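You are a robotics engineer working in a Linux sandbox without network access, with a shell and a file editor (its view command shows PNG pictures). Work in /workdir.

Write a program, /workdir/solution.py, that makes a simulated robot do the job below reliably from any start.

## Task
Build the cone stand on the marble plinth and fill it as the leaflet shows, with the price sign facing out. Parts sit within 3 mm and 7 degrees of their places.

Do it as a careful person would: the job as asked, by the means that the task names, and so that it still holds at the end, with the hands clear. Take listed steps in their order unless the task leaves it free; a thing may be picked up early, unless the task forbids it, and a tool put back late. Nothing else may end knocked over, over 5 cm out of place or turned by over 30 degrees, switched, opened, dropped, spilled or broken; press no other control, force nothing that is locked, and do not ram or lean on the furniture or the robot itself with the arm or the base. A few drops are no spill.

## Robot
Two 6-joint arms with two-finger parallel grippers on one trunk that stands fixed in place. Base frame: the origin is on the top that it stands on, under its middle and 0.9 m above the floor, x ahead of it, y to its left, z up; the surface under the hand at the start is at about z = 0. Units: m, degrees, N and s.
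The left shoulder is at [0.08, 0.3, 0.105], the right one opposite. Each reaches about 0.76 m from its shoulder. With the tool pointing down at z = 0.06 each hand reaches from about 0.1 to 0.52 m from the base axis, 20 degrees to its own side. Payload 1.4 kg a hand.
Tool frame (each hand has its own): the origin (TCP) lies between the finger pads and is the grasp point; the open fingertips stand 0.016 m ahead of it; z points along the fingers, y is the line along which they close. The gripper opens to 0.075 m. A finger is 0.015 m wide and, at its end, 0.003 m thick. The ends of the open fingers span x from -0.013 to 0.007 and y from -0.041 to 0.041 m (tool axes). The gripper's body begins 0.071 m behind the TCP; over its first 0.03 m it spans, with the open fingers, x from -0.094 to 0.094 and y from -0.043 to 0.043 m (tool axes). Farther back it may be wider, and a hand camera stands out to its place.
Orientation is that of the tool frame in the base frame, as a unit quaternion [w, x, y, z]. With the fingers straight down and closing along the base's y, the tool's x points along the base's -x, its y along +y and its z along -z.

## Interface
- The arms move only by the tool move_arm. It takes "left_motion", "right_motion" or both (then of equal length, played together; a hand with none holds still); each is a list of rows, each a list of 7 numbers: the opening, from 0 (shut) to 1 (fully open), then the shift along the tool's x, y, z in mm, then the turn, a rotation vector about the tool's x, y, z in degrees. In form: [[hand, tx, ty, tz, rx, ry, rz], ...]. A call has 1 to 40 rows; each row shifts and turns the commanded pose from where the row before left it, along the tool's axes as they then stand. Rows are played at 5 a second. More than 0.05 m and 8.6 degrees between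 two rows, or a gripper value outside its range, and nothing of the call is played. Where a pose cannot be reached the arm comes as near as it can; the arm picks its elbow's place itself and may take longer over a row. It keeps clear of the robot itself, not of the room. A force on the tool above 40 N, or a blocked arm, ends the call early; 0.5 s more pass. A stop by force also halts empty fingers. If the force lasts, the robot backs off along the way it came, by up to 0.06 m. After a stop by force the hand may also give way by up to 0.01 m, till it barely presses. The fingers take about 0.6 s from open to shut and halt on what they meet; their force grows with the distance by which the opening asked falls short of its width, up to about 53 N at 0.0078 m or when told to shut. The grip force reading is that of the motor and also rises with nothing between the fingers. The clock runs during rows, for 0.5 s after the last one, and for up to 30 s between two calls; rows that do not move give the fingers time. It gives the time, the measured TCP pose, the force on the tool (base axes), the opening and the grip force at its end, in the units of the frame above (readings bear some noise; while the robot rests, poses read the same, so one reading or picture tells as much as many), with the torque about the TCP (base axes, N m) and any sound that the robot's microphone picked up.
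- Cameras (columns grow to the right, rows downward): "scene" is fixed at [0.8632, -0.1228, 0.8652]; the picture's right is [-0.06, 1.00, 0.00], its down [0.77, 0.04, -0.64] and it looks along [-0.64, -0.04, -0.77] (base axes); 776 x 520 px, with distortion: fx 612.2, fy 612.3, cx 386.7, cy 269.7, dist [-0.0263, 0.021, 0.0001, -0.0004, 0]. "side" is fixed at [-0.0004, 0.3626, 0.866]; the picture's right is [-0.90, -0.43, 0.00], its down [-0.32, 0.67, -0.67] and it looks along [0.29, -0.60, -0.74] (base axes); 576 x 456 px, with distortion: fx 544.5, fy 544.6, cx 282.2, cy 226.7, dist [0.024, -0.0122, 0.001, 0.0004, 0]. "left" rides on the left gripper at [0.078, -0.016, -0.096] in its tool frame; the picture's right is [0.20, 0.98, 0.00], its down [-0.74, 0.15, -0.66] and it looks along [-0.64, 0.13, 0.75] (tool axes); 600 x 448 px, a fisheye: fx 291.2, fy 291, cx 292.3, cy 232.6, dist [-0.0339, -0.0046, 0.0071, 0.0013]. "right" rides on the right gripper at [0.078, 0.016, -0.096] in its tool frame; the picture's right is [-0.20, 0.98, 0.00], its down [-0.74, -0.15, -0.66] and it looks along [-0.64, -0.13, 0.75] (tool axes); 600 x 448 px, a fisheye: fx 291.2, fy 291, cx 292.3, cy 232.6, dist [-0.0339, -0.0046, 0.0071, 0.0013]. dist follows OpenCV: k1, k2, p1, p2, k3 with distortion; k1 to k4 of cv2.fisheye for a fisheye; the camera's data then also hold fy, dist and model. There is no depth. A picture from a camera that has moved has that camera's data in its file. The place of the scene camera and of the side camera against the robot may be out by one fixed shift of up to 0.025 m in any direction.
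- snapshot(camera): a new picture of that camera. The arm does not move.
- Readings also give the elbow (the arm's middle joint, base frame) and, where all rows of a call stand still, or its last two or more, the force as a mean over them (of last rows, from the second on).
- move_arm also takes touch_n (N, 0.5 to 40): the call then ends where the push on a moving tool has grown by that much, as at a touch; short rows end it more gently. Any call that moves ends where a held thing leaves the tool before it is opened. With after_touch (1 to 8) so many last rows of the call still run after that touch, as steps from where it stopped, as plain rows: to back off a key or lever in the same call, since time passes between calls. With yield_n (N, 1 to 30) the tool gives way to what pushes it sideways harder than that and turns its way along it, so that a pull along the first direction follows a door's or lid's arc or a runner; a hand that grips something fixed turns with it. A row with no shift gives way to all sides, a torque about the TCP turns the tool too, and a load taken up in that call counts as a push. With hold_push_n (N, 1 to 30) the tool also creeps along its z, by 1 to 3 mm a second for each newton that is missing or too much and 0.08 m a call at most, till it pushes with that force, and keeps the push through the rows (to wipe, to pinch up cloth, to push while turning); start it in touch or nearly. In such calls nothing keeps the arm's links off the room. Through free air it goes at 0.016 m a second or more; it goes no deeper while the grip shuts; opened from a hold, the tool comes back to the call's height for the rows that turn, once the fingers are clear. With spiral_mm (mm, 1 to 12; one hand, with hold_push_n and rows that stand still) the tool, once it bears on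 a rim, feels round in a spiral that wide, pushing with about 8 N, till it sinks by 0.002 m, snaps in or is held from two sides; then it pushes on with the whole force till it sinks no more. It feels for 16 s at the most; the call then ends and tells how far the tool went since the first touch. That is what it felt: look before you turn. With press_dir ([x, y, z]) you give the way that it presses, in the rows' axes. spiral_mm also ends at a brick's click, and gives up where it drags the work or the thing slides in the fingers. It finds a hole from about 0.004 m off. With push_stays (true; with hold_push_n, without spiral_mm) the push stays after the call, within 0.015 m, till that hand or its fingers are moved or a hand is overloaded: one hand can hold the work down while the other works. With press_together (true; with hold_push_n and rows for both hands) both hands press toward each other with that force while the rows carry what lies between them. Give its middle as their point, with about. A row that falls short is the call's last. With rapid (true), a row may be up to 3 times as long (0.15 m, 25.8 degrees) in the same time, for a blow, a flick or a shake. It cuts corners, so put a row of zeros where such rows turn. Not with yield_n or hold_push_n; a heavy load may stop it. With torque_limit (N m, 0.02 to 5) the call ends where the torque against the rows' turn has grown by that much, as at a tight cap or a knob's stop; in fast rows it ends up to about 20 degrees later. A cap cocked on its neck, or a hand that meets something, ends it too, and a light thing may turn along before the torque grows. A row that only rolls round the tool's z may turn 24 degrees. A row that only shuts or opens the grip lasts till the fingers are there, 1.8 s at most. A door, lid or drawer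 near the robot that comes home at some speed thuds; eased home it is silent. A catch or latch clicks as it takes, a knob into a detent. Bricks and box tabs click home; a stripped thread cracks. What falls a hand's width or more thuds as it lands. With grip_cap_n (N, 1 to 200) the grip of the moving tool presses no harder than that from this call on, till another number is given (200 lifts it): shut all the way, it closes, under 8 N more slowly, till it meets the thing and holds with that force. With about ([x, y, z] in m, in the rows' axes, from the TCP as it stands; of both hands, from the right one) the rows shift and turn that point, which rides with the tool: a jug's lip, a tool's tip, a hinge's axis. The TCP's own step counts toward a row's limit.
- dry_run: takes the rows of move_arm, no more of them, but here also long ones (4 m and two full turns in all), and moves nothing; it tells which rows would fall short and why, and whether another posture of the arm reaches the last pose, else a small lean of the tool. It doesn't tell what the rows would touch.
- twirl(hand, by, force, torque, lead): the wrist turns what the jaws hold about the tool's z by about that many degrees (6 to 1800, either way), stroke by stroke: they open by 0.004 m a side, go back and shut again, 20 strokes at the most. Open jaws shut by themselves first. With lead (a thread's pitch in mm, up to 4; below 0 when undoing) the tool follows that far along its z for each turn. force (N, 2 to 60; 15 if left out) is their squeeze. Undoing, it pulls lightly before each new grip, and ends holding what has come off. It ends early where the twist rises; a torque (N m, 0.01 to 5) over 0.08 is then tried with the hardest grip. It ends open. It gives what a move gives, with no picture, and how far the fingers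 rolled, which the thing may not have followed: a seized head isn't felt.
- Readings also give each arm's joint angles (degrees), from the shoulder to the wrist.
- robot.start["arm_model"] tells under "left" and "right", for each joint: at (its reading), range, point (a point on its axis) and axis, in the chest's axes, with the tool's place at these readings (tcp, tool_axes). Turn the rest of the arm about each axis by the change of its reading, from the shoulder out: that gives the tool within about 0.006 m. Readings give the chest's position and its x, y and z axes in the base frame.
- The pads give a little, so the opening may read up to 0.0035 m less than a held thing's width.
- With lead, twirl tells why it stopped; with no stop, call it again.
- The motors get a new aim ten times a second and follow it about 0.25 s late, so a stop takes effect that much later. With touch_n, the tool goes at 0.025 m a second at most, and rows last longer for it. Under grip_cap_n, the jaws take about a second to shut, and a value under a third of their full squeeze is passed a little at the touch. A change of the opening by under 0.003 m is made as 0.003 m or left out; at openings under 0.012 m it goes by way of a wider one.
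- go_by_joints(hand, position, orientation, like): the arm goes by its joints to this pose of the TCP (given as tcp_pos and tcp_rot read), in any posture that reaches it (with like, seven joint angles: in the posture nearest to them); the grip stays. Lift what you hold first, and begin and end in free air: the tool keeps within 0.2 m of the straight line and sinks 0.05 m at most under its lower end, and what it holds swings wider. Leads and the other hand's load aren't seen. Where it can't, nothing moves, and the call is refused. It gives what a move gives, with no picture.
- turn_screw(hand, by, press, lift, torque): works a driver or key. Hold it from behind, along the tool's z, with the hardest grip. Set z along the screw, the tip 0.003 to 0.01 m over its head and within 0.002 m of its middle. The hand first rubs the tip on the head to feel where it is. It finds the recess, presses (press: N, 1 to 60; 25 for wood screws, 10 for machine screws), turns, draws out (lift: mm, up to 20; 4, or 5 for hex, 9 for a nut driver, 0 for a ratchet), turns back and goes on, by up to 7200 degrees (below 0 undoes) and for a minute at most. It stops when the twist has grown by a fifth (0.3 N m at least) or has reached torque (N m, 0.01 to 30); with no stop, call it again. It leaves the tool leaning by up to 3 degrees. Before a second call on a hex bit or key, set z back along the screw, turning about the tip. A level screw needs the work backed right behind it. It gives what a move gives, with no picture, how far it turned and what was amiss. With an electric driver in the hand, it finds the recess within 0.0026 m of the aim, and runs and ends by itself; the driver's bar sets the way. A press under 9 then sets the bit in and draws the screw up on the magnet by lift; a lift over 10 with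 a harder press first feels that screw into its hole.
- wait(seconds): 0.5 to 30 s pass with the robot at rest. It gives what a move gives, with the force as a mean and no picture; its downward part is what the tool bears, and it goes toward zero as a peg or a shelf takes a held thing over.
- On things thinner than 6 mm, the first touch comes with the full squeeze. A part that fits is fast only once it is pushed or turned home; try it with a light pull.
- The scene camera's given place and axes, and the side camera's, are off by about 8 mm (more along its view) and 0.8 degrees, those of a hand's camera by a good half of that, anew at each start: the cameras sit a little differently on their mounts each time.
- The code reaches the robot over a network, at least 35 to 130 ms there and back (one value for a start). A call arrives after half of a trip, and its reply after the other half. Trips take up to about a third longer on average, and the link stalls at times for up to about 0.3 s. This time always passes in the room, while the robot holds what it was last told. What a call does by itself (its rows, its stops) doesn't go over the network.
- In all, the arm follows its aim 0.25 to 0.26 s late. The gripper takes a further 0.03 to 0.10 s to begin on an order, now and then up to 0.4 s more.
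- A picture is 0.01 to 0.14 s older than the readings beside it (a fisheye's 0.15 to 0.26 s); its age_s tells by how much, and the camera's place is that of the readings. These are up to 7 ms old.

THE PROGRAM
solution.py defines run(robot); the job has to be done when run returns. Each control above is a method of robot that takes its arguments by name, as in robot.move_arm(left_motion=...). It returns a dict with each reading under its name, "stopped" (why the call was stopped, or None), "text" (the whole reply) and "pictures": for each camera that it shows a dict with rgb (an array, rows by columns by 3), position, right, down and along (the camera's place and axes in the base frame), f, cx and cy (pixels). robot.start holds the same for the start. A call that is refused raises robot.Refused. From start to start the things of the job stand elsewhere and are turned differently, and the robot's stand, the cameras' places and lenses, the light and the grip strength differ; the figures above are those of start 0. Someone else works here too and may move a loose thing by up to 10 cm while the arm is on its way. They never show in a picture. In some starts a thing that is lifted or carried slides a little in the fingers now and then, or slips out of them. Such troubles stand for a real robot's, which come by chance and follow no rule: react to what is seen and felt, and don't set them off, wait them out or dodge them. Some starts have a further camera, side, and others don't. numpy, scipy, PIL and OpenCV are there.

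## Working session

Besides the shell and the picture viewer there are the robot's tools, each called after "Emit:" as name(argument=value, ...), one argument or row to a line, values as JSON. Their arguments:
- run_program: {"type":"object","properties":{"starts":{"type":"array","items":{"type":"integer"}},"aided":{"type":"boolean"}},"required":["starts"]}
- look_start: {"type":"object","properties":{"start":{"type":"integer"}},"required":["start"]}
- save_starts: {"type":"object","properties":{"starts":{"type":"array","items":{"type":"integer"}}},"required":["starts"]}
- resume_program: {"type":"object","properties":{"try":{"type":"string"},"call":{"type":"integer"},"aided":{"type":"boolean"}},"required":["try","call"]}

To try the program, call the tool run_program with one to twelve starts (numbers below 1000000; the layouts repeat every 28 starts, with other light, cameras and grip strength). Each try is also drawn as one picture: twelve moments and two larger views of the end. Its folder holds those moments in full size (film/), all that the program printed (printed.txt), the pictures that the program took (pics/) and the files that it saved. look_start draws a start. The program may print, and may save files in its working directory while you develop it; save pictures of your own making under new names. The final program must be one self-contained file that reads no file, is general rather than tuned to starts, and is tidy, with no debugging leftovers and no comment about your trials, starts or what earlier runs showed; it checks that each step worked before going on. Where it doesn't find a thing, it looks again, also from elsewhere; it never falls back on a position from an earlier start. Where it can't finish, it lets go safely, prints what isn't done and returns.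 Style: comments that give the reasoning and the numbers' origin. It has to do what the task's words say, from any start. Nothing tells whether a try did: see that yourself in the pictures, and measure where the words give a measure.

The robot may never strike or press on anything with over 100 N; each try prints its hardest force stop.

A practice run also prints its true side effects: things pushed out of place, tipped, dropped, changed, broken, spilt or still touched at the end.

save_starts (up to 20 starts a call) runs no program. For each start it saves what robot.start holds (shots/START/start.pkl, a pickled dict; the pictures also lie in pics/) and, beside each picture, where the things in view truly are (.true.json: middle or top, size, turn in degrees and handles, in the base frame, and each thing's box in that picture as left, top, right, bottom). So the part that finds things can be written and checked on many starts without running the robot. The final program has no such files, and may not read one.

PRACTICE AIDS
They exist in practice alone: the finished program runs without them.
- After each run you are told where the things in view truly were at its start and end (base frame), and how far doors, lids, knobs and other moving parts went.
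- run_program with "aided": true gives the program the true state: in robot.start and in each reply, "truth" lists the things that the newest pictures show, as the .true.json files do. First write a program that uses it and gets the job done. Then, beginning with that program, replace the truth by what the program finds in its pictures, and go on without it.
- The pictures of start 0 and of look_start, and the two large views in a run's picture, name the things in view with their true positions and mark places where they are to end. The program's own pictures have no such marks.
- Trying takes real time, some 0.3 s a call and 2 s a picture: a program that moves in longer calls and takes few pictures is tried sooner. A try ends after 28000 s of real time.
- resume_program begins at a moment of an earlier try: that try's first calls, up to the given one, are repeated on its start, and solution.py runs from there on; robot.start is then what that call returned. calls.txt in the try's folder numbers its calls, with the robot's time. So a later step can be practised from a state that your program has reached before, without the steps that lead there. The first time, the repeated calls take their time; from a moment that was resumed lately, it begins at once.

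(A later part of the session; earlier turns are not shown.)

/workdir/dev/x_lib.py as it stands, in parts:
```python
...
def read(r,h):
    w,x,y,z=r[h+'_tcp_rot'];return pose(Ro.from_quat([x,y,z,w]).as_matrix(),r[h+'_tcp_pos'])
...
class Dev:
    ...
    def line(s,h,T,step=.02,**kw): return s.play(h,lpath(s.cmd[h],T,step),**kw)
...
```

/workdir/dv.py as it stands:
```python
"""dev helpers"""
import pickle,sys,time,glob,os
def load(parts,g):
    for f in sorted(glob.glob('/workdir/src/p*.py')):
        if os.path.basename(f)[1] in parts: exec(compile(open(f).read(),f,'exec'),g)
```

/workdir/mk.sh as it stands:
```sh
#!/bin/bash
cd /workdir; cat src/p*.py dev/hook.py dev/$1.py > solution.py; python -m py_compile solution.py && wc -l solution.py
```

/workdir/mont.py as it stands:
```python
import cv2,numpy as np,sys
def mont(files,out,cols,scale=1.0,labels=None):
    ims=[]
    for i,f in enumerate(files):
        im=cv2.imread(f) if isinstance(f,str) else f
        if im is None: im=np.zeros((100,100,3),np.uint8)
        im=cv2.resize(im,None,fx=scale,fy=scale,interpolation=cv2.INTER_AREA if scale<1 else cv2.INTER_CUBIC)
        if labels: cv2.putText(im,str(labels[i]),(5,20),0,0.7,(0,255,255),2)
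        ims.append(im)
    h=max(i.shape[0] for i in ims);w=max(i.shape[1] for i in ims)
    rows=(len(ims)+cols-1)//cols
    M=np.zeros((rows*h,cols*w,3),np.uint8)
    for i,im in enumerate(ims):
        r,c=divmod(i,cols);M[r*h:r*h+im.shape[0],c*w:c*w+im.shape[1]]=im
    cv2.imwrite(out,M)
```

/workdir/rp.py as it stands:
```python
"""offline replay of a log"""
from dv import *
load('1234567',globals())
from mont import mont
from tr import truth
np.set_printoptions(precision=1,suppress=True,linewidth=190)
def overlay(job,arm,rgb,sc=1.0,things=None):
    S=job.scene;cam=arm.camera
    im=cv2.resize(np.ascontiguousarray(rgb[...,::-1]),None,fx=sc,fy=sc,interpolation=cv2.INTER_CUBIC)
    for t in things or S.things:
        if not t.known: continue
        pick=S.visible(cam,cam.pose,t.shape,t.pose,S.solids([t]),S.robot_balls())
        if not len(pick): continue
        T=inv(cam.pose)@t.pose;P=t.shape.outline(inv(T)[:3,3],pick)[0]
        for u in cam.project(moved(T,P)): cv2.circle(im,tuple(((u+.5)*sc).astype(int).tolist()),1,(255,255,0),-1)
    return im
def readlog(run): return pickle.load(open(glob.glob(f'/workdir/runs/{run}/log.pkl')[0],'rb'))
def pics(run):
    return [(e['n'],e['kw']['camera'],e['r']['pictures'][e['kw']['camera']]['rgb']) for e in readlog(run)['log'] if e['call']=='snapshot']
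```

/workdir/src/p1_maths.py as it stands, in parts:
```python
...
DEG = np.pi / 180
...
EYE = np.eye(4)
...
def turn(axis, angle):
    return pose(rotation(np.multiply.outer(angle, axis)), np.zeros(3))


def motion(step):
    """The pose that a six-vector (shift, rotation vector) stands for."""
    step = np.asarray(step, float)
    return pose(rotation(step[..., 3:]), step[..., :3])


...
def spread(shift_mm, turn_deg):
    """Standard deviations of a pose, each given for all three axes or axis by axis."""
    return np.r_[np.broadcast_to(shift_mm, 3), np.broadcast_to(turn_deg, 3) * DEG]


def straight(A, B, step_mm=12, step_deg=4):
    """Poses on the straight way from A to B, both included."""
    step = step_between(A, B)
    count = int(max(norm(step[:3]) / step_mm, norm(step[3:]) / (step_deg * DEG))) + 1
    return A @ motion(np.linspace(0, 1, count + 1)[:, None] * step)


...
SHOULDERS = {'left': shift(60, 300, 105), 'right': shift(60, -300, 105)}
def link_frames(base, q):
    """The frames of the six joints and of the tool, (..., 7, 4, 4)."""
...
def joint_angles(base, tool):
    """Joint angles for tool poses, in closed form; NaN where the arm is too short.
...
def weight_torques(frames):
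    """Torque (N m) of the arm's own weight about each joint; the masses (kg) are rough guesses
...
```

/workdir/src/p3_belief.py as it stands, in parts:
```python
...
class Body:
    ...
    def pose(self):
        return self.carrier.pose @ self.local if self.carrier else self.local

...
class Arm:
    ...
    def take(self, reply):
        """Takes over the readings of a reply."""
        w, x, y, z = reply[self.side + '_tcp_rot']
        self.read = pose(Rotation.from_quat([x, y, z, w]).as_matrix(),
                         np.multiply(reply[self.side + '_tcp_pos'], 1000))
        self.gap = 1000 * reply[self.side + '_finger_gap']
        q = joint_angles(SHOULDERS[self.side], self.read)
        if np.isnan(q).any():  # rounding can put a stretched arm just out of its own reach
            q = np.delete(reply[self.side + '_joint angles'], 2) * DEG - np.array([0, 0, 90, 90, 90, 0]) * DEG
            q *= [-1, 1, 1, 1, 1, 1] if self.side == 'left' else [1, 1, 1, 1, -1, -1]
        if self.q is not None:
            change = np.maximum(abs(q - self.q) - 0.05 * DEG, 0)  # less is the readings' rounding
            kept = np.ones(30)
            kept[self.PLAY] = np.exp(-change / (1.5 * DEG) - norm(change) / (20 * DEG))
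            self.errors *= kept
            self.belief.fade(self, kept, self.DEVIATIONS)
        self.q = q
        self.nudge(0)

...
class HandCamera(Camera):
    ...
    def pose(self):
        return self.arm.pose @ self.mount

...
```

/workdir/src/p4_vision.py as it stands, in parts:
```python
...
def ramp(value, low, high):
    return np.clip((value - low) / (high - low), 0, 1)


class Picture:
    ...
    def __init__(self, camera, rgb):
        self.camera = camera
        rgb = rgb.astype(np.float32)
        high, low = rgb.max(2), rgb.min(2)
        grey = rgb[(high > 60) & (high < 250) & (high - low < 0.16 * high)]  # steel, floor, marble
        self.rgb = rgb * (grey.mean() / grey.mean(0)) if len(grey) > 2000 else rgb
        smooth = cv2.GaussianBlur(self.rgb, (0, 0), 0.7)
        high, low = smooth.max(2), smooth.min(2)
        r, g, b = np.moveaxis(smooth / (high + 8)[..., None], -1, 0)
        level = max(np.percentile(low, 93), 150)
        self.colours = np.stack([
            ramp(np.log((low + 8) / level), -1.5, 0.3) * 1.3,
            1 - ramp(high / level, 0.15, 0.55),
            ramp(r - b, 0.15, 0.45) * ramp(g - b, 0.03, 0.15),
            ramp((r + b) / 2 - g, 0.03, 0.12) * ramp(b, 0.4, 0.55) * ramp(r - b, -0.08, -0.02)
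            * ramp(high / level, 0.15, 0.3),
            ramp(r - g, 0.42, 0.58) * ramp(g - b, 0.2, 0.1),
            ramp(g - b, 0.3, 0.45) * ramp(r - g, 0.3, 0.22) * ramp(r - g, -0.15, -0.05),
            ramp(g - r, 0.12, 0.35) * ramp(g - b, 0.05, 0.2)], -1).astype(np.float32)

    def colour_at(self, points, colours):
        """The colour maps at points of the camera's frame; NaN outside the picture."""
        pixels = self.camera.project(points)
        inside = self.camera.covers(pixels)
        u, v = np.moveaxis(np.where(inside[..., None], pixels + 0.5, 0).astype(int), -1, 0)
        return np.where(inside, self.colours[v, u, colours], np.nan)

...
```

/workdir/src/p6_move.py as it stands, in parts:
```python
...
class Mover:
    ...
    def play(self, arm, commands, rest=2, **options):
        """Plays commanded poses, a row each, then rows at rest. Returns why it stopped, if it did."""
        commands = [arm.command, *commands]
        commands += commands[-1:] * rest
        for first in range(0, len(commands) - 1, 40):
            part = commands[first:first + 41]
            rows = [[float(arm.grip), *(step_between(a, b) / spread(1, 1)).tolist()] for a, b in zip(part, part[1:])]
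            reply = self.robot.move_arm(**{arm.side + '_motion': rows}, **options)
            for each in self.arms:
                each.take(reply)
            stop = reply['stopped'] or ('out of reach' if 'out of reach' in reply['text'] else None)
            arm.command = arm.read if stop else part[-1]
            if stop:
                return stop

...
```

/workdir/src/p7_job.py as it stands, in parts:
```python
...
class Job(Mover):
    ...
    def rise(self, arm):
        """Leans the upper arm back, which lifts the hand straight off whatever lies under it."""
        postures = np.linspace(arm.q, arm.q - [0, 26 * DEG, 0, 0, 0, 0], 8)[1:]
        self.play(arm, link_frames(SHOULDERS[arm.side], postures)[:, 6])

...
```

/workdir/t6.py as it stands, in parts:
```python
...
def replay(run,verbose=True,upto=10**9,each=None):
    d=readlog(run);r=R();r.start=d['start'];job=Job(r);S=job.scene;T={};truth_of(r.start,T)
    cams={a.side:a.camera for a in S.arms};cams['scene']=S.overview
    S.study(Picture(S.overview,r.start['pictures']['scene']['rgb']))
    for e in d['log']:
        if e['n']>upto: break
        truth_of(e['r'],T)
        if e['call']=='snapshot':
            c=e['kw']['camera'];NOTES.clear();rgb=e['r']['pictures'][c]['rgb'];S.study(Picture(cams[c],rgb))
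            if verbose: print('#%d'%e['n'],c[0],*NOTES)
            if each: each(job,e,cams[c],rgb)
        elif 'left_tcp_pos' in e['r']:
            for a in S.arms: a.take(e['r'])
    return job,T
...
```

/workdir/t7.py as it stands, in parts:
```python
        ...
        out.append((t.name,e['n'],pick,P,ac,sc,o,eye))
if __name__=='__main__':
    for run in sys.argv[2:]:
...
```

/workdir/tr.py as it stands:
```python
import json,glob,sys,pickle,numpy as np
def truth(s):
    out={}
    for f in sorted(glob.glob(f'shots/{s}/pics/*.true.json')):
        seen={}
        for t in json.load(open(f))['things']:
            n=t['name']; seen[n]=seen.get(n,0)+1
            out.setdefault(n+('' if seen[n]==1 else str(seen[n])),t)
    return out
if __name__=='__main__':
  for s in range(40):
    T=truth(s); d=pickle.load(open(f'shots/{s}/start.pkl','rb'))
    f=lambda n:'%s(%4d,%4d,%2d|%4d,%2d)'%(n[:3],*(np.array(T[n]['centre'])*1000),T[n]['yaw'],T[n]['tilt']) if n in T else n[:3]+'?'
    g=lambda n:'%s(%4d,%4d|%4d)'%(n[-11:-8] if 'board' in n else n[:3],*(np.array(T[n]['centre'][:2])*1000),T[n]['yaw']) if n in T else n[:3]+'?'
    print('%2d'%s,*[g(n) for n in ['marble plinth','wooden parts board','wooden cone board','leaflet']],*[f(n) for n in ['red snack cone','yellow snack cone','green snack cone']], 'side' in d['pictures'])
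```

View /workdir/v/m.png

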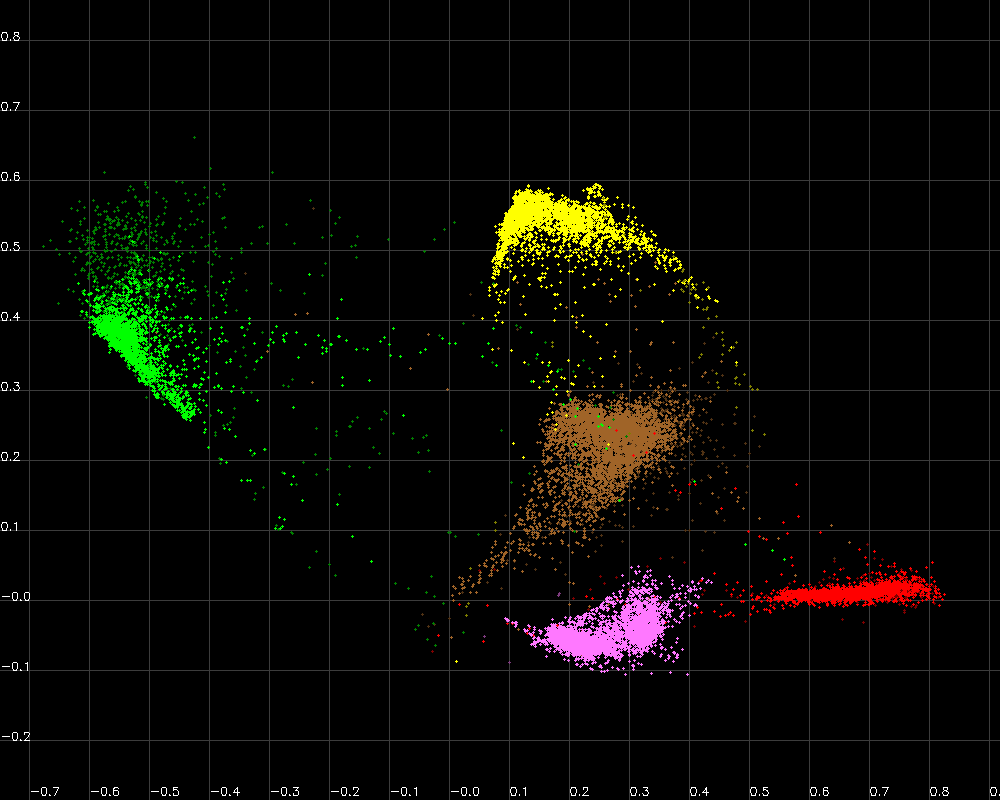

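```bash
cd /workdir; python - <<'EOF'
p='src/p4_vision.py';s=open(p).read()
a=s.index("            ramp(r - b, 0.15, 0.45)");b=s.index("    def colour_at")
s=s[:a]+'''            ramp(r - g, 0.04, 0.15) * ramp(g - b, 0.03, 0.16),
            ramp(r - g, 0.06, 0.16) * ramp(r - g, 0.55, 0.45) * ramp(g - b, 0.08, 0.01) * ramp(high / level, 0.15, 0.3),
            ramp(r - g, 0.42, 0.58) * ramp(g - b, 0.2, 0.1),
            ramp(g - b, 0.3, 0.45) * ramp(r - g, 0.42, 0.3) * ramp(r - g, -0.08, 0.04),
            ramp(g - r, 0.12, 0.35) * ramp(g - b, 0.05, 0.2)], -1).astype(np.float32)

'''+s[b:]
open(p,'w').write(s)
EOF
cat > t11.py <<'EOF'
from rp import *
np.set_printoptions(precision=2,suppress=True,linewidth=190)
def moves(run):
    out=[];d=readlog(run);prev=d['start']
    def rd(r,s):
        w,x,y,z=r[s+'_tcp_rot'];return pose(Rotation.from_quat([x,y,z,w]).as_matrix(),np.multiply(r[s+'_tcp_pos'],1000))
    for e in d['log']:
        if e['call']!='move_arm': continue
        for s in ('left','right'):
            rows=e['kw'].get(s+'_motion')
            if not rows: continue
            C=[e['cmd'][s]]
            for r in rows: C.append(C[-1]@motion(np.array(r[1:])*spread(1,1)))
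            Q=joint_angles(SHOULDERS[s],np.array(C));q=joint_angles(SHOULDERS[s],rd(e['r'],s));q0=joint_angles(SHOULDERS[s],rd(prev,s))
            out.append(dict(n=e['n'],s=s,Q=Q,q=q,q0=q0,rest=norm(Q[-1]-Q[-2])<1e-9,r=e['r'],tau=weight_torques(link_frames(EYE,q))))
        prev=e['r']
    return out
if __name__=='__main__':
  ims=[]
  for run in sys.argv[1:]:
    M=[m for m in moves(run) if m['rest']]
    for s in ('left','right'):
        row=[]
        for j in range(6):
            im=np.zeros((170,300,3),np.uint8)
            for v in np.arange(-2,2.1,.5): cv2.line(im,(0,int(85-v*40)),(300,int(85-v*40)),(120,120,120) if v==0 else (50,50,50))
            for m in M:
                if m['s']!=s: continue
                dq=np.diff(m['Q'][:,j]);dq=dq[abs(dq)>1e-7];v=dq[-3:].mean()/DEG if len(dq) else 0
                x=m['tau'][j]*15 if j in(1,2) else m['tau'][j]*100 if j in (3,4) else v*25
                cv2.circle(im,(int(150+x),int(85-(m['Q'][-1,j]-m['q'][j])/DEG*40)),2,(0,0,255) if v>.05 else (255,150,0) if v<-.05 else (0,255,0),-1)
            cv2.putText(im,'%s %s j%d'%(run[4:],s[0],j),(3,12),0,.45,(255,255,255));row.append(im)
        ims+=row
  mont(ims,'v/m.png',6,1)
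EOF
python t11.py 008_start0 008_start5 008_start21 008_start27
```

```text
(no output)
```

View /workdir/v/m.png

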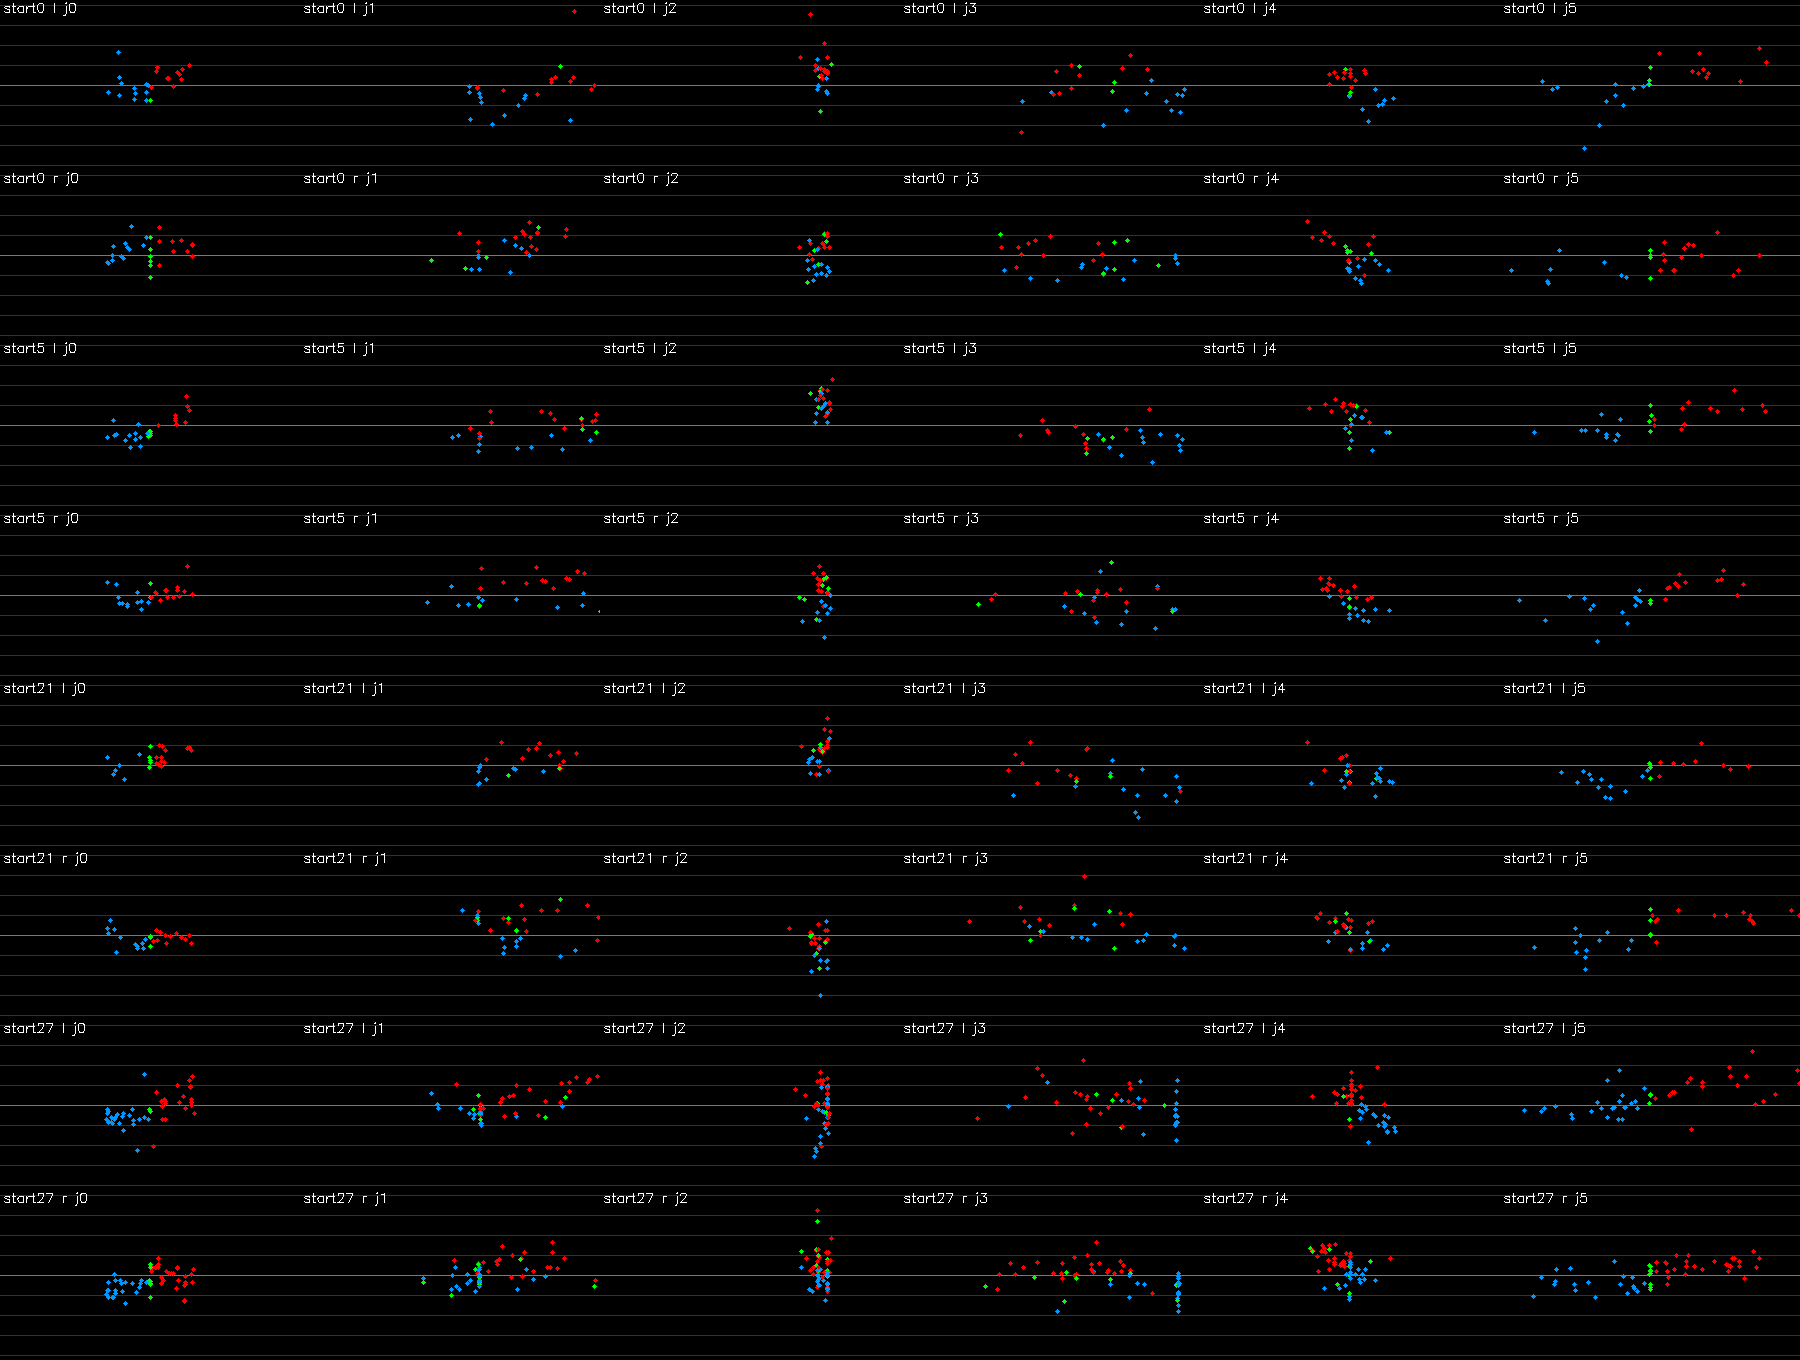

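```bash
cd /workdir; cat > dev/m2.py <<'EOF'
def main(job):
    np.set_printoptions(precision=2, suppress=True)
    for arm in job.arms: job.rise(arm)
    for arm, T in zip(job.arms, [pose(np.diag([-1, 1, -1]), [300, -150, 200]) @ turn(Z, .5), pose(np.diag([-1, 1, -1]), [420, 250, 200]) @ turn(Y, -.6)]):
        job.play(arm, straight(arm.command, T)[1:])
        S = SHOULDERS[arm.side]; q0 = joint_angles(S, arm.command); print(arm.side, q0 / DEG)
        for k in list(range(0, 8)) + list(range(8, -8, -1)) + list(range(-8, 4)) + [3, 3]:
            job.play(arm, [link_frames(S, q0 + k * 0.15 * DEG)[6]], rest=1)
            print('%5.2f' % (k * .15), (arm.q - q0) / DEG, np.round(SPY.last[arm.side + '_force'], 1))
        for amp in (1.0, .6):
          for sign in (1, -1):
            job.play(arm, [link_frames(S, q0 + sign * a * amp * DEG)[6] for a in (1, 1, -.8, -.8, .6, .6, -.45, -.45, .3, .3, -.2, -.2, .1, .1, 0)], rest=1)
            print('dither', amp, (arm.q - q0) / DEG)
EOF
./mk.sh m2
```

```text
1457 solution.py
```

Emit:
run_program(
  starts=[3,11],
  aided=true,
)

```text
start 3: the program ran to its end; ended at 122 s after 88 calls; force stops 0; side effects: none; picture: runs/009_start3/film.png
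truly, at the start (base frame, m): marble plinth middle [0.274, -0.114, 0.011], turned -155.0 degrees; pink upright middle [0.238, -0.496, 0.054], turned -1.0 degrees; pink upright middle [0.328, -0.498, 0.054], turned -1.0 degrees; white holed shelf middle [0.32, -0.378, 0.028], turned -1.0 degrees; price sign middle [0.418, -0.499, 0.036], turned -91.0 degrees; red snack cone middle [0.474, 0.098, 0.027], turned 50.0 degrees; yellow snack cone middle [0.56, 0.205, 0.067], turned -66.0 degrees; green snack cone middle [0.407, 0.235, 0.027], turned 101.0 degrees; water bottle cap middle [0.382, 0.312, 0.007], turned -90.0 degrees; wooden cone board middle [0.403, 0.155, 0.03], turned -90.0 degrees; wooden parts board middle [0.319, -0.428, 0.012], turned -91.0 degrees; water bottle middle [0.678, 0.204, 0.106], turned -98.0 degrees
truly, at the end (base frame, m): marble plinth middle [0.274, -0.114, 0.011], turned -155.0 degrees; pink upright middle [0.238, -0.496, 0.054], turned -1.0 degrees; pink upright middle [0.328, -0.498, 0.054], turned -1.0 degrees; white holed shelf middle [0.32, -0.378, 0.028], turned -1.0 degrees; price sign middle [0.418, -0.499, 0.036], turned -91.0 degrees; red snack cone middle [0.474, 0.098, 0.027], turned 50.0 degrees; yellow snack cone middle [0.56, 0.205, 0.067], turned -66.0 degrees; green snack cone middle [0.407, 0.235, 0.027], turned 101.0 degrees; wooden cone board middle [0.403, 0.155, 0.03], turned -90.0 degrees; water bottle cap middle [0.382, 0.312, 0.007], turned -90.0 degrees; wooden parts board middle [0.319, -0.428, 0.012], turned -91.0 degrees; water bottle middle [0.678, 0.204, 0.106], turned -98.0 degrees; leaflet middle [0.559, -0.206, 0.133], turned -91.0 degrees
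0.6  0.38] [-0.1  0.4 -0.3]
 0.75 [0.56 0.55 0.44 0.84 0.66 0.53] [ 0.   0.4 -0.3]
 0.90 [0.84 0.82 0.52 1.12 0.69 0.88] [ 0.1 -0.4  0. ]
 1.05 [0.98 0.78 1.2  1.   0.94 0.93] [ 0.2 -1.2  0.5]
 1.20 [1.22 0.87 1.07 1.25 0.93 0.83] [-0.1 -1.1 -0.2]
 1.05 [1.08 0.91 1.09 1.23 0.97 0.84] [-0.4 -0.5  0.5]
 0.90 [0.89 0.87 1.05 0.97 1.14 1.08] [ 0.6 -0.5  0.5]
 0.75 [0.88 0.88 0.9  0.97 0.96 0.77] [-0.9 -0.4 -1.5]
 0.60 [0.7  0.81 0.75 0.57 1.   0.79] [ 1.5  0.  -0.1]
 0.45 [0.44 0.82 0.48 0.71 0.92 0.59] [-0.5 -0.6 -0.3]
 0.30 [0.25 0.77 0.25 0.63 0.93 0.63] [ 0.7 -0.5 -0.9]
 0.15 [0.15 0.52 0.27 0.43 0.55 0.23] [ 0.5  0.8 -0.5]
 0.00 [ 0.08  0.61 -0.17  0.55  0.48  0.19] [-0.1  0.8 -1.4]
-0.15 [-0.14  0.41 -0.42  0.48  0.38  0.16] [ 0.  -0.5 -0.6]
-0.30 [-0.36  0.22 -0.47  0.37  0.28 -0.19] [ 1.3  0.4 -0.4]
-0.45 [-0.37 -0.27 -0.54  0.14 -0.09 -0.24] [ 2.2 -1.   0.8]
-0.60 [-0.65 -0.39 -0.62 -0.03 -0.09 -0.34] [4.3 0.1 1.4]
-0.75 [-0.85 -0.48 -0.7  -0.23 -0.14 -0.5 ] [1.6 0.1 1.3]
-0.90 [-0.92 -0.44 -1.16 -0.21 -0.44 -0.59] [ 0.5  0.  -0.4]
-1.05 [-1.19 -0.83 -1.18 -0.57 -0.47 -0.6 ] [ 0.5 -0.4  0.4]
-1.20 [-1.32 -1.04 -1.16 -0.87 -0.54 -0.83] [-0.6  0.2 -0.7]
-1.05 [-1.18 -1.2  -0.98 -1.12 -0.64 -1.07] [ 0.1  0.4 -0.6]
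-0.90 [-1.18 -1.22 -0.95 -1.01 -0.47 -0.88] [-0.2 -0.1 -1.1]
-0.75 [-1.01 -0.93 -1.01 -0.63 -0.62 -0.85] [-0.4  0.1  0. ]
-0.60 [-0.8  -0.92 -0.53 -0.64 -0.59 -0.68] [-0.3 -0.1  0.8]
-0.45 [-0.57 -0.87 -0.46 -0.5  -0.55 -0.55] [-1.2  0.3 -0.5]
-0.30 [-0.38 -0.65 -0.43 -0.27 -0.57 -0.59] [-1.  -0.8 -0.5]
-0.15 [-0.44 -0.32 -0.48  0.14  0.2  -0.14] [-1.   0.4  0.7]
 0.00 [-0.22 -0.41 -0.15  0.02  0.06 -0.31] [ 0.5 -0.8  1. ]
 0.15 [-0.09 -0.17 -0.12  0.26  0.31  0.11] [-0.2 -0.3  0.3]
 0.30 [ 0.11 -0.04 -0.17  0.65  0.14 -0.01] [-0.1 -0.4  0.8]
 0.45 [0.27 0.09 0.18 0.57 0.38 0.38] [-0.6 -0.3 -0.1]
 0.45 [ 0.28  0.22 -0.01  0.76  0.35  0.38] [-0.2  0.2  0.3]
 0.45 [ 0.28  0.22 -0.01  0.76  0.35  0.38] [-0.8  0.  -0.5]
dither 1.0 [ 0.08  0.03 -0.32  0.48  0.04 -0.08]
dither 1.0 [-0.08 -0.38  0.18  0.26  0.04  0.07]
dither 0.6 [-0.16 -0.27  0.11  0.12  0.13  0.24]
dither 0.6 [-0.08  0.06 -0.44  0.47  0.04  0.08]
right [0.0, 0.0, 0.0, 0.0, 0.0, 0.0] [0.0, 0.0, 0.0, 0.0, 0.0, 0.0] [0.0, 0.0, 0.0, 0.0, 0.0, 0.0] [0.0, 0.0, 0.0, 0.0, 0.0, 0.0] [0.0, 0.0, 0.0, 0.0, 0.0, 0.0]
left [0.0, 0.0, 0.0, 0.0, 0.0, 0.0] [0.0, 0.0, 0.0, 0.0, 0.0, 0.0] [0.0, 0.0, 0.0, 0.0, 0.0, 0.0] [0.0, 0.0, 0.0, 0.0, 0.0, 0.0] [0.0, 0.0, 0.0, 0.0, 0.0, 0.0]
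real 147 s, cpu 8 s

start 11: the program ran to its end; ended at 130 s after 88 calls; force stops 0; side effects: none; picture: runs/009_start11/film.png
truly, at the start (base frame, m): marble plinth middle [0.216, -0.12, 0.011], turned -1.0 degrees; pink upright middle [0.214, -0.532, 0.054], turned -3.0 degrees; pink upright middle [0.304, -0.537, 0.054], turned -3.0 degrees; white holed shelf middle [0.3, -0.416, 0.028], turned -3.0 degrees; price sign middle [0.394, -0.541, 0.036], turned -93.0 degrees; red snack cone middle [0.26, 0.104, 0.027], turned 27.0 degrees; yellow snack cone middle [0.455, 0.059, 0.027], turned 159.0 degrees; green snack cone middle [0.388, 0.249, 0.027], turned -116.0 degrees; water bottle cap middle [0.382, 0.312, 0.007], turned -90.0 degrees; wooden cone board middle [0.396, 0.15, 0.03], turned -90.0 degrees; wooden parts board middle [0.297, -0.466, 0.012], turned -93.0 degrees; water bottle middle [0.678, 0.204, 0.106], turned -98.0 degrees; purple mug middle [0.589, -0.573, 0.046], turned 4.0 degrees
truly, at the end (base frame, m): marble plinth middle [0.216, -0.12, 0.011], turned -1.0 degrees; pink upright middle [0.214, -0.532, 0.054], turned -3.0 degrees; pink upright middle [0.304, -0.537, 0.054], turned -3.0 degrees; white holed shelf middle [0.3, -0.416, 0.028], turned -3.0 degrees; price sign middle [0.394, -0.541, 0.036], turned -93.0 degrees; red snack cone middle [0.26, 0.104, 0.027], turned 27.0 degrees; yellow snack cone middle [0.455, 0.059, 0.027], turned 159.0 degrees; green snack cone middle [0.388, 0.249, 0.027], turned -116.0 degrees; wooden cone board middle [0.396, 0.15, 0.03], turned -90.0 degrees; water bottle cap middle [0.382, 0.312, 0.007], turned -90.0 degrees; wooden parts board middle [0.297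, -0.466, 0.012], turned -93.0 degrees; water bottle middle [0.678, 0.204, 0.106], turned -98.0 degrees; leaflet middle [0.545, -0.253, 0.133], turned -93.0 degrees; purple mug middle [0.589, -0.573, 0.046], turned 4.0 degrees
1 0.23 0.4  0.04 0.2 ] [-0.3 -0.5  0.6]
 0.75 [0.86 0.75 0.17 0.74 0.25 0.59] [ 0.1 -0.2  0.4]
 0.90 [0.99 0.9  0.53 0.86 0.31 0.47] [-0.3 -0.1  0.4]
 1.05 [1.14 0.98 1.   0.95 0.64 0.86] [-2.3  0.4 -1.8]
 1.20 [1.34 0.96 1.11 1.13 0.73 1.11] [-0.8 -0.3  1.7]
 1.05 [1.21 0.94 1.13 1.13 0.77 1.12] [-0.5 -0.5 -0.7]
 0.90 [1.14 1.03 1.04 0.87 0.67 0.96] [-0.2  0.   0.9]
 0.75 [0.87 0.97 0.9  0.96 0.76 0.96] [-0.2  0.5 -0.4]
 0.60 [0.86 0.92 0.69 0.85 0.71 0.97] [1.2 0.3 0.9]
 0.45 [0.77 0.67 0.7  0.67 0.29 0.44] [ 0.1  0.3 -0.2]
 0.30 [0.51 0.68 0.58 0.57 0.43 0.53] [ 0.3  0.  -1. ]
 0.15 [0.32 0.62 0.01 0.56 0.33 0.48] [-1.1  0.  -1. ]
 0.00 [ 0.25  0.44  0.09  0.24 -0.07  0.05] [ 0.7 -0.9 -0.9]
-0.15 [ 0.18  0.37 -0.08  0.14 -0.12  0.  ] [ 0.1 -0.6 -1.3]
-0.30 [-0.08  0.2  -0.31  0.04 -0.06  0.09] [-0.1 -0.2 -1.2]
-0.45 [-0.26  0.19 -0.58  0.16 -0.36 -0.36] [ 0.7  0.4 -1.8]
-0.60 [-0.45 -0.04 -0.64 -0.03 -0.44 -0.29] [ 1.   0.1 -0.9]
-0.75 [-0.52 -0.34 -0.9  -0.39 -0.71 -0.54] [ 1.3 -0.9  0.3]
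-0.90 [-0.62 -0.62 -0.95 -0.56 -0.95 -0.87] [ 0.8 -1.2  0.6]
-1.05 [-0.91 -0.86 -0.84 -0.91 -0.89 -0.86] [-0.4  0.2 -0.5]
-1.20 [-0.93 -0.9  -1.05 -1.05 -1.08 -0.92] [-0.2  0.9 -0.6]
-1.05 [-1.01 -0.92 -1.13 -0.82 -0.94 -0.88] [-0.8 -0.6 -1.2]
-0.90 [-0.75 -0.97 -1.03 -0.88 -1.06 -0.98] [ 1.  -0.6  0.3]
-0.75 [-0.67 -0.8  -1.1  -0.62 -1.05 -0.68] [ 0.4 -0.4  0. ]
-0.60 [-0.53 -0.75 -0.96 -0.54 -0.99 -0.59] [ 1.3 -1.2  0.8]
-0.45 [-0.46 -0.48 -0.8  -0.1  -0.74 -0.45] [0.3 0.1 0.9]
-0.30 [-0.31 -0.54 -0.63 -0.2  -0.69 -0.51] [ 0.2 -0.6  0.3]
-0.15 [-0.16 -0.37 -0.58 -0.03 -0.5  -0.33] [-0.5 -1.2  1.1]
 0.00 [-0.02 -0.06 -0.41  0.12 -0.52 -0.31] [-1.4 -0.4 -0.7]
 0.15 [ 0.14 -0.17 -0.08  0.05 -0.2   0.15] [ 0.  -0.2  1.5]
 0.30 [ 0.22  0.18 -0.13  0.59 -0.25  0.13] [ 1.7 -0.4  1.9]
 0.45 [0.3  0.13 0.41 0.52 0.22 0.4 ] [ 0.5 -1.4  0.5]
 0.45 [0.3  0.13 0.41 0.52 0.22 0.4 ] [ 1.3 -0.8  0.1]
 0.45 [0.3  0.13 0.41 0.52 0.22 0.4 ] [ 0.2 -0.7  0.4]
dither 1.0 [ 0.03  0.11 -0.18  0.35 -0.13  0.15]
dither 1.0 [ 0.15 -0.06 -0.13  0.23 -0.28  0.06]
dither 0.6 [ 0.01 -0.08 -0.13  0.24 -0.37 -0.01]
dither 0.6 [-0.08  0.14 -0.4   0.44 -0.05  0.23]
right [0.0, 0.0, 0.0, 0.0, 0.0, 0.0] [0.0, 0.0, 0.0, 0.0, 0.0, 0.0] [0.0, 0.0, 0.0, 0.0, 0.0, 0.0] [0.0, 0.0, 0.0, 0.0, 0.0, 0.0] [0.0, 0.0, 0.0, 0.0, 0.0, 0.0]
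left [0.0, 0.0, 0.0, 0.0, 0.0, 0.0] [0.0, 0.0, 0.0, 0.0, 0.0, 0.0] [0.0, 0.0, 0.0, 0.0, 0.0, 0.0] [0.0, 0.0, 0.0, 0.0, 0.0, 0.0] [0.0, 0.0, 0.0, 0.0, 0.0, 0.0]
real 148 s, cpu 8 s
```

```bash
cd /workdir; python - <<'EOF'
from t11 import *
M=[m for m in moves('009_start3') if m['s']=='left']
q0=M[1]['Q'][-1]
def rdq(r,s):
    q=np.delete(r[s+'_joint angles'],2)*DEG-np.array([0,0,90,90,90,0])*DEG
    return q*([-1,1,1,1,1,1] if s=='left' else [1,1,1,1,-1,-1])
for m in M[1:40]:
    print('%5.2f'%((m['Q'][-1,0]-q0[0])/DEG),(m['q']-q0)/DEG,(rdq(m['r'],'left')-q0)/DEG,m['r']['left_joint angles'],['%.4f'%x for x in m['r']['left_tcp_pos']])
print(M[5]['r']['text'])
print(repr(M[5]['r']['left_tcp_rot']))
EOF
```

```text
 0.00 [-0.06 -0.24 -0.23  0.29  0.02 -0.08] [-0.01 -0.14 -0.35  0.42  0.02 -0.07] [9.4, -0.4, 0.0, 91.2, 55.1, 95.3, 7.7] ['0.4191', '0.2499', '0.2023']
 0.00 [-0.06 -0.26 -0.21  0.3   0.02 -0.07] [-0.01 -0.14 -0.25  0.42  0.02 -0.07] [9.4, -0.4, 0.0, 91.3, 55.1, 95.3, 7.7] ['0.4190', '0.2499', '0.2023']
 0.15 [ 0.03  0.03 -0.39  0.46  0.15  0.17] [ 0.09 -0.04 -0.25  0.42  0.12  0.13] [9.3, -0.3, 0.0, 91.3, 55.1, 95.4, 7.9] ['0.4195', '0.2506', '0.2014']
 0.30 [0.26 0.06 0.15 0.39 0.35 0.15] [0.19 0.06 0.15 0.42 0.52 0.23] [9.2, -0.2, 0.0, 91.7, 55.1, 95.8, 8.0] ['0.4185', '0.2528', '0.1981']
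 0.45 [0.19 0.18 0.29 0.4  0.64 0.38] [0.29 0.16 0.25 0.42 0.52 0.33] [9.1, -0.1, 0.0, 91.8, 55.1, 95.8, 8.1] ['0.4183', '0.2531', '0.1966']
 0.60 [0.47 0.42 0.31 0.61 0.6  0.38] [0.49 0.46 0.25 0.62 0.52 0.33] [8.9, 0.2, 0.0, 91.8, 55.3, 95.8, 8.1] ['0.4180', '0.2548', '0.1947']
 0.75 [0.56 0.55 0.44 0.84 0.66 0.53] [0.59 0.56 0.35 0.82 0.52 0.43] [8.8, 0.3, 0.0, 91.9, 55.5, 95.8, 8.2] ['0.4170', '0.2556', '0.1928']
 0.90 [0.84 0.82 0.52 1.12 0.69 0.88] [0.89 0.76 0.55 1.02 0.72 0.83] [8.5, 0.5, 0.0, 92.1, 55.7, 96.0, 8.6] ['0.4163', '0.2573', '0.1903']
 1.05 [0.98 0.78 1.2  1.   0.94 0.93] [0.99 0.76 1.25 1.02 1.02 0.93] [8.4, 0.5, 0.0, 92.8, 55.7, 96.3, 8.7] ['0.4148', '0.2591', '0.1868']
 1.20 [1.22 0.87 1.07 1.25 0.93 0.83] [1.19 0.76 1.25 1.12 1.02 0.93] [8.2, 0.5, 0.0, 92.8, 55.8, 96.3, 8.7] ['0.4145', '0.2607', '0.1866']
 1.05 [1.08 0.91 1.09 1.23 0.97 0.84] [1.09 0.86 1.15 1.12 1.02 0.93] [8.3, 0.6, 0.0, 92.7, 55.8, 96.3, 8.7] ['0.4145', '0.2599', '0.1863']
 0.90 [0.89 0.87 1.05 0.97 1.14 1.08] [0.99 0.86 1.15 0.92 1.02 0.93] [8.4, 0.6, 0.0, 92.7, 55.6, 96.3, 8.7] ['0.4155', '0.2589', '0.1872']
 0.75 [0.88 0.88 0.9  0.97 0.96 0.77] [0.89 0.86 0.95 0.92 0.92 0.73] [8.5, 0.6, 0.0, 92.5, 55.6, 96.2, 8.5] ['0.4159', '0.2585', '0.1880']
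 0.60 [0.7  0.81 0.75 0.57 1.   0.79] [0.79 0.76 0.75 0.62 0.92 0.73] [8.6, 0.5, 0.0, 92.3, 55.3, 96.2, 8.5] ['0.4177', '0.2572', '0.1899']
 0.45 [0.44 0.82 0.48 0.71 0.92 0.59] [0.49 0.76 0.55 0.62 0.82 0.53] [8.9, 0.5, 0.0, 92.1, 55.3, 96.1, 8.3] ['0.4178', '0.2554', '0.1912']
 0.30 [0.25 0.77 0.25 0.63 0.93 0.63] [0.29 0.76 0.35 0.62 0.92 0.53] [9.1, 0.5, 0.0, 91.9, 55.3, 96.2, 8.3] ['0.4186', '0.2541', '0.1930']
 0.15 [0.15 0.52 0.27 0.43 0.55 0.23] [0.19 0.56 0.25 0.52 0.42 0.23] [9.2, 0.3, 0.0, 91.8, 55.2, 95.7, 8.0] ['0.4187', '0.2526', '0.1946']
-0.00 [ 0.08  0.61 -0.17  0.55  0.48  0.19] [ 0.09  0.56 -0.15  0.52  0.42  0.23] [9.3, 0.3, 0.0, 91.4, 55.2, 95.7, 8.0] ['0.4196', '0.2518', '0.1965']
-0.15 [-0.14  0.41 -0.42  0.48  0.38  0.16] [-0.21  0.46 -0.45  0.42  0.42  0.23] [9.6, 0.2, 0.0, 91.1, 55.1, 95.7, 8.0] ['0.4201', '0.2501', '0.1993']
-0.30 [-0.36  0.22 -0.47  0.37  0.28 -0.19] [-0.31  0.16 -0.45  0.32  0.22 -0.17] [9.7, -0.1, 0.0, 91.1, 55.0, 95.5, 7.6] ['0.4201', '0.2486', '0.2009']
-0.45 [-0.37 -0.27 -0.54  0.14 -0.09 -0.24] [-0.41 -0.24 -0.55  0.22 -0.08 -0.27] [9.8, -0.5, 0.0, 91.0, 54.9, 95.2, 7.5] ['0.4202', '0.2475', '0.2046']
-0.60 [-0.65 -0.39 -0.62 -0.03 -0.09 -0.34] [-0.61 -0.34 -0.65  0.02 -0.08 -0.27] [10.0, -0.6, 0.0, 90.9, 54.7, 95.2, 7.5] ['0.4206', '0.2457', '0.2061']
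-0.75 [-0.85 -0.48 -0.7  -0.23 -0.14 -0.5 ] [-0.81 -0.44 -0.75 -0.18 -0.08 -0.47] [10.2, -0.7, 0.0, 90.8, 54.5, 95.2, 7.3] ['0.4212', '0.2443', '0.2075']
-0.90 [-0.92 -0.44 -1.16 -0.21 -0.44 -0.59] [-0.91 -0.44 -1.15 -0.28 -0.48 -0.57] [10.3, -0.7, 0.0, 90.4, 54.4, 94.8, 7.2] ['0.4223', '0.2428', '0.2100']
-1.05 [-1.19 -0.83 -1.18 -0.57 -0.47 -0.6 ] [-1.21 -0.84 -1.15 -0.58 -0.38 -0.67] [10.6, -1.1, 0.0, 90.4, 54.1, 94.9, 7.1] ['0.4227', '0.2409', '0.2132']
-1.20 [-1.32 -1.04 -1.16 -0.87 -0.54 -0.83] [-1.31 -1.04 -1.15 -0.88 -0.58 -0.77] [10.7, -1.3, 0.0, 90.4, 53.8, 94.7, 7.0] ['0.4232', '0.2399', '0.2149']
-1.05 [-1.18 -1.2  -0.98 -1.12 -0.64 -1.07] [-1.11 -1.14 -1.05 -0.98 -0.68 -1.07] [10.5, -1.4, 0.0, 90.5, 53.7, 94.6, 6.7] ['0.4235', '0.2407', '0.2152']
-0.90 [-1.18 -1.22 -0.95 -1.01 -0.47 -0.88] [-1.11 -1.14 -1.05 -0.88 -0.58 -0.87] [10.5, -1.4, 0.0, 90.5, 53.8, 94.7, 6.9] ['0.4230', '0.2411', '0.2149']
-0.75 [-1.01 -0.93 -1.01 -0.63 -0.62 -0.85] [-1.01 -0.84 -1.05 -0.58 -0.58 -0.77] [10.4, -1.1, 0.0, 90.5, 54.1, 94.7, 7.0] ['0.4224', '0.2419', '0.2128']
-0.60 [-0.8  -0.92 -0.53 -0.64 -0.59 -0.68] [-0.81 -0.94 -0.55 -0.58 -0.58 -0.67] [10.2, -1.2, 0.0, 91.0, 54.1, 94.7, 7.1] ['0.4214', '0.2434', '0.2098']
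-0.45 [-0.57 -0.87 -0.46 -0.5  -0.55 -0.55] [-0.61 -0.84 -0.45 -0.48 -0.48 -0.57] [10.0, -1.1, 0.0, 91.1, 54.2, 94.8, 7.2] ['0.4210', '0.2450', '0.2088']
-0.30 [-0.38 -0.65 -0.43 -0.27 -0.57 -0.59] [-0.31 -0.64 -0.45 -0.28 -0.58 -0.57] [9.7, -0.9, 0.0, 91.1, 54.4, 94.7, 7.2] ['0.4206', '0.2462', '0.2069']
-0.15 [-0.44 -0.32 -0.48  0.14  0.2  -0.14] [-0.41 -0.34 -0.45  0.12  0.22 -0.17] [9.8, -0.6, 0.0, 91.1, 54.8, 95.5, 7.6] ['0.4200', '0.2479', '0.2046']
 0.00 [-0.22 -0.41 -0.15  0.02  0.06 -0.31] [-0.21 -0.34 -0.25  0.12  0.12 -0.27] [9.6, -0.6, 0.0, 91.3, 54.8, 95.4, 7.5] ['0.4195', '0.2491', '0.2033']
 0.15 [-0.09 -0.17 -0.12  0.26  0.31  0.11] [-0.01 -0.14 -0.15  0.32  0.22  0.03] [9.4, -0.4, 0.0, 91.4, 55.0, 95.5, 7.8] ['0.4191', '0.2504', '0.2013']
 0.30 [ 0.11 -0.04 -0.17  0.65  0.14 -0.01] [ 0.09 -0.04 -0.15  0.52  0.22  0.03] [9.3, -0.3, 0.0, 91.4, 55.2, 95.5, 7.8] ['0.4181', '0.2514', '0.2002']
 0.45 [0.27 0.09 0.18 0.57 0.38 0.38] [0.29 0.16 0.05 0.62 0.32 0.43] [9.1, -0.1, 0.0, 91.6, 55.3, 95.6, 8.2] ['0.4178', '0.2529', '0.1975']
 0.45 [ 0.28  0.22 -0.01  0.76  0.35  0.38] [0.29 0.16 0.05 0.62 0.32 0.43] [9.1, -0.1, 0.0, 91.6, 55.3, 95.6, 8.2] ['0.4178', '0.2529', '0.1975']
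 0.45 [ 0.28  0.22 -0.01  0.76  0.35  0.38] [0.29 0.16 0.05 0.72 0.32 0.43] [9.1, -0.1, 0.0, 91.6, 55.4, 95.6, 8.2] ['0.4178', '0.2529', '0.1975']
clock: 73.7
left_tcp_pos: [0.4183, 0.2531, 0.1966]
left_tcp_rot: [0.289, -0.006, 0.957, 0.006]
left_force: [0.3, -0.6, 0.3]
left_ft_torque: [0.02, 0.02, 0.03]
left_finger_gap: 0.0749
left_grip_force: 0.0
left_joint angles: [9.1, -0.1, 0.0, 91.8, 55.1, 95.8, 8.1]
left_elbow: [0.0789, 0.2971, 0.369]
right_tcp_pos: [0.1917, -0.3993, 0.2136]
right_tcp_rot: [0.083, 0.083, 0.984, -0.135]
right_force: [-0.5, 0.2, -0.5]
right_ft_torque: [-0.01, -0.01, 0.0]
right_finger_gap: 0.0749
right_grip_force: 0.0
right_joint angles: [-21.2, -23.4, 0.0, 102.8, 86.9, 102.1, -13.0]
right_elbow: [-0.019, -0.269, 0.3471]
left joints allow a turn about the tool's z of: [130.0, -110.0]
chest position: [-0.0001, 0.0002, 0.105]
chest axes: [[1.0, 0.0, 0.0], [0.0, 1.0, 0.0], [0.0, 0.0, 1.0]]
[0.289, -0.006, 0.957, 0.006]
```

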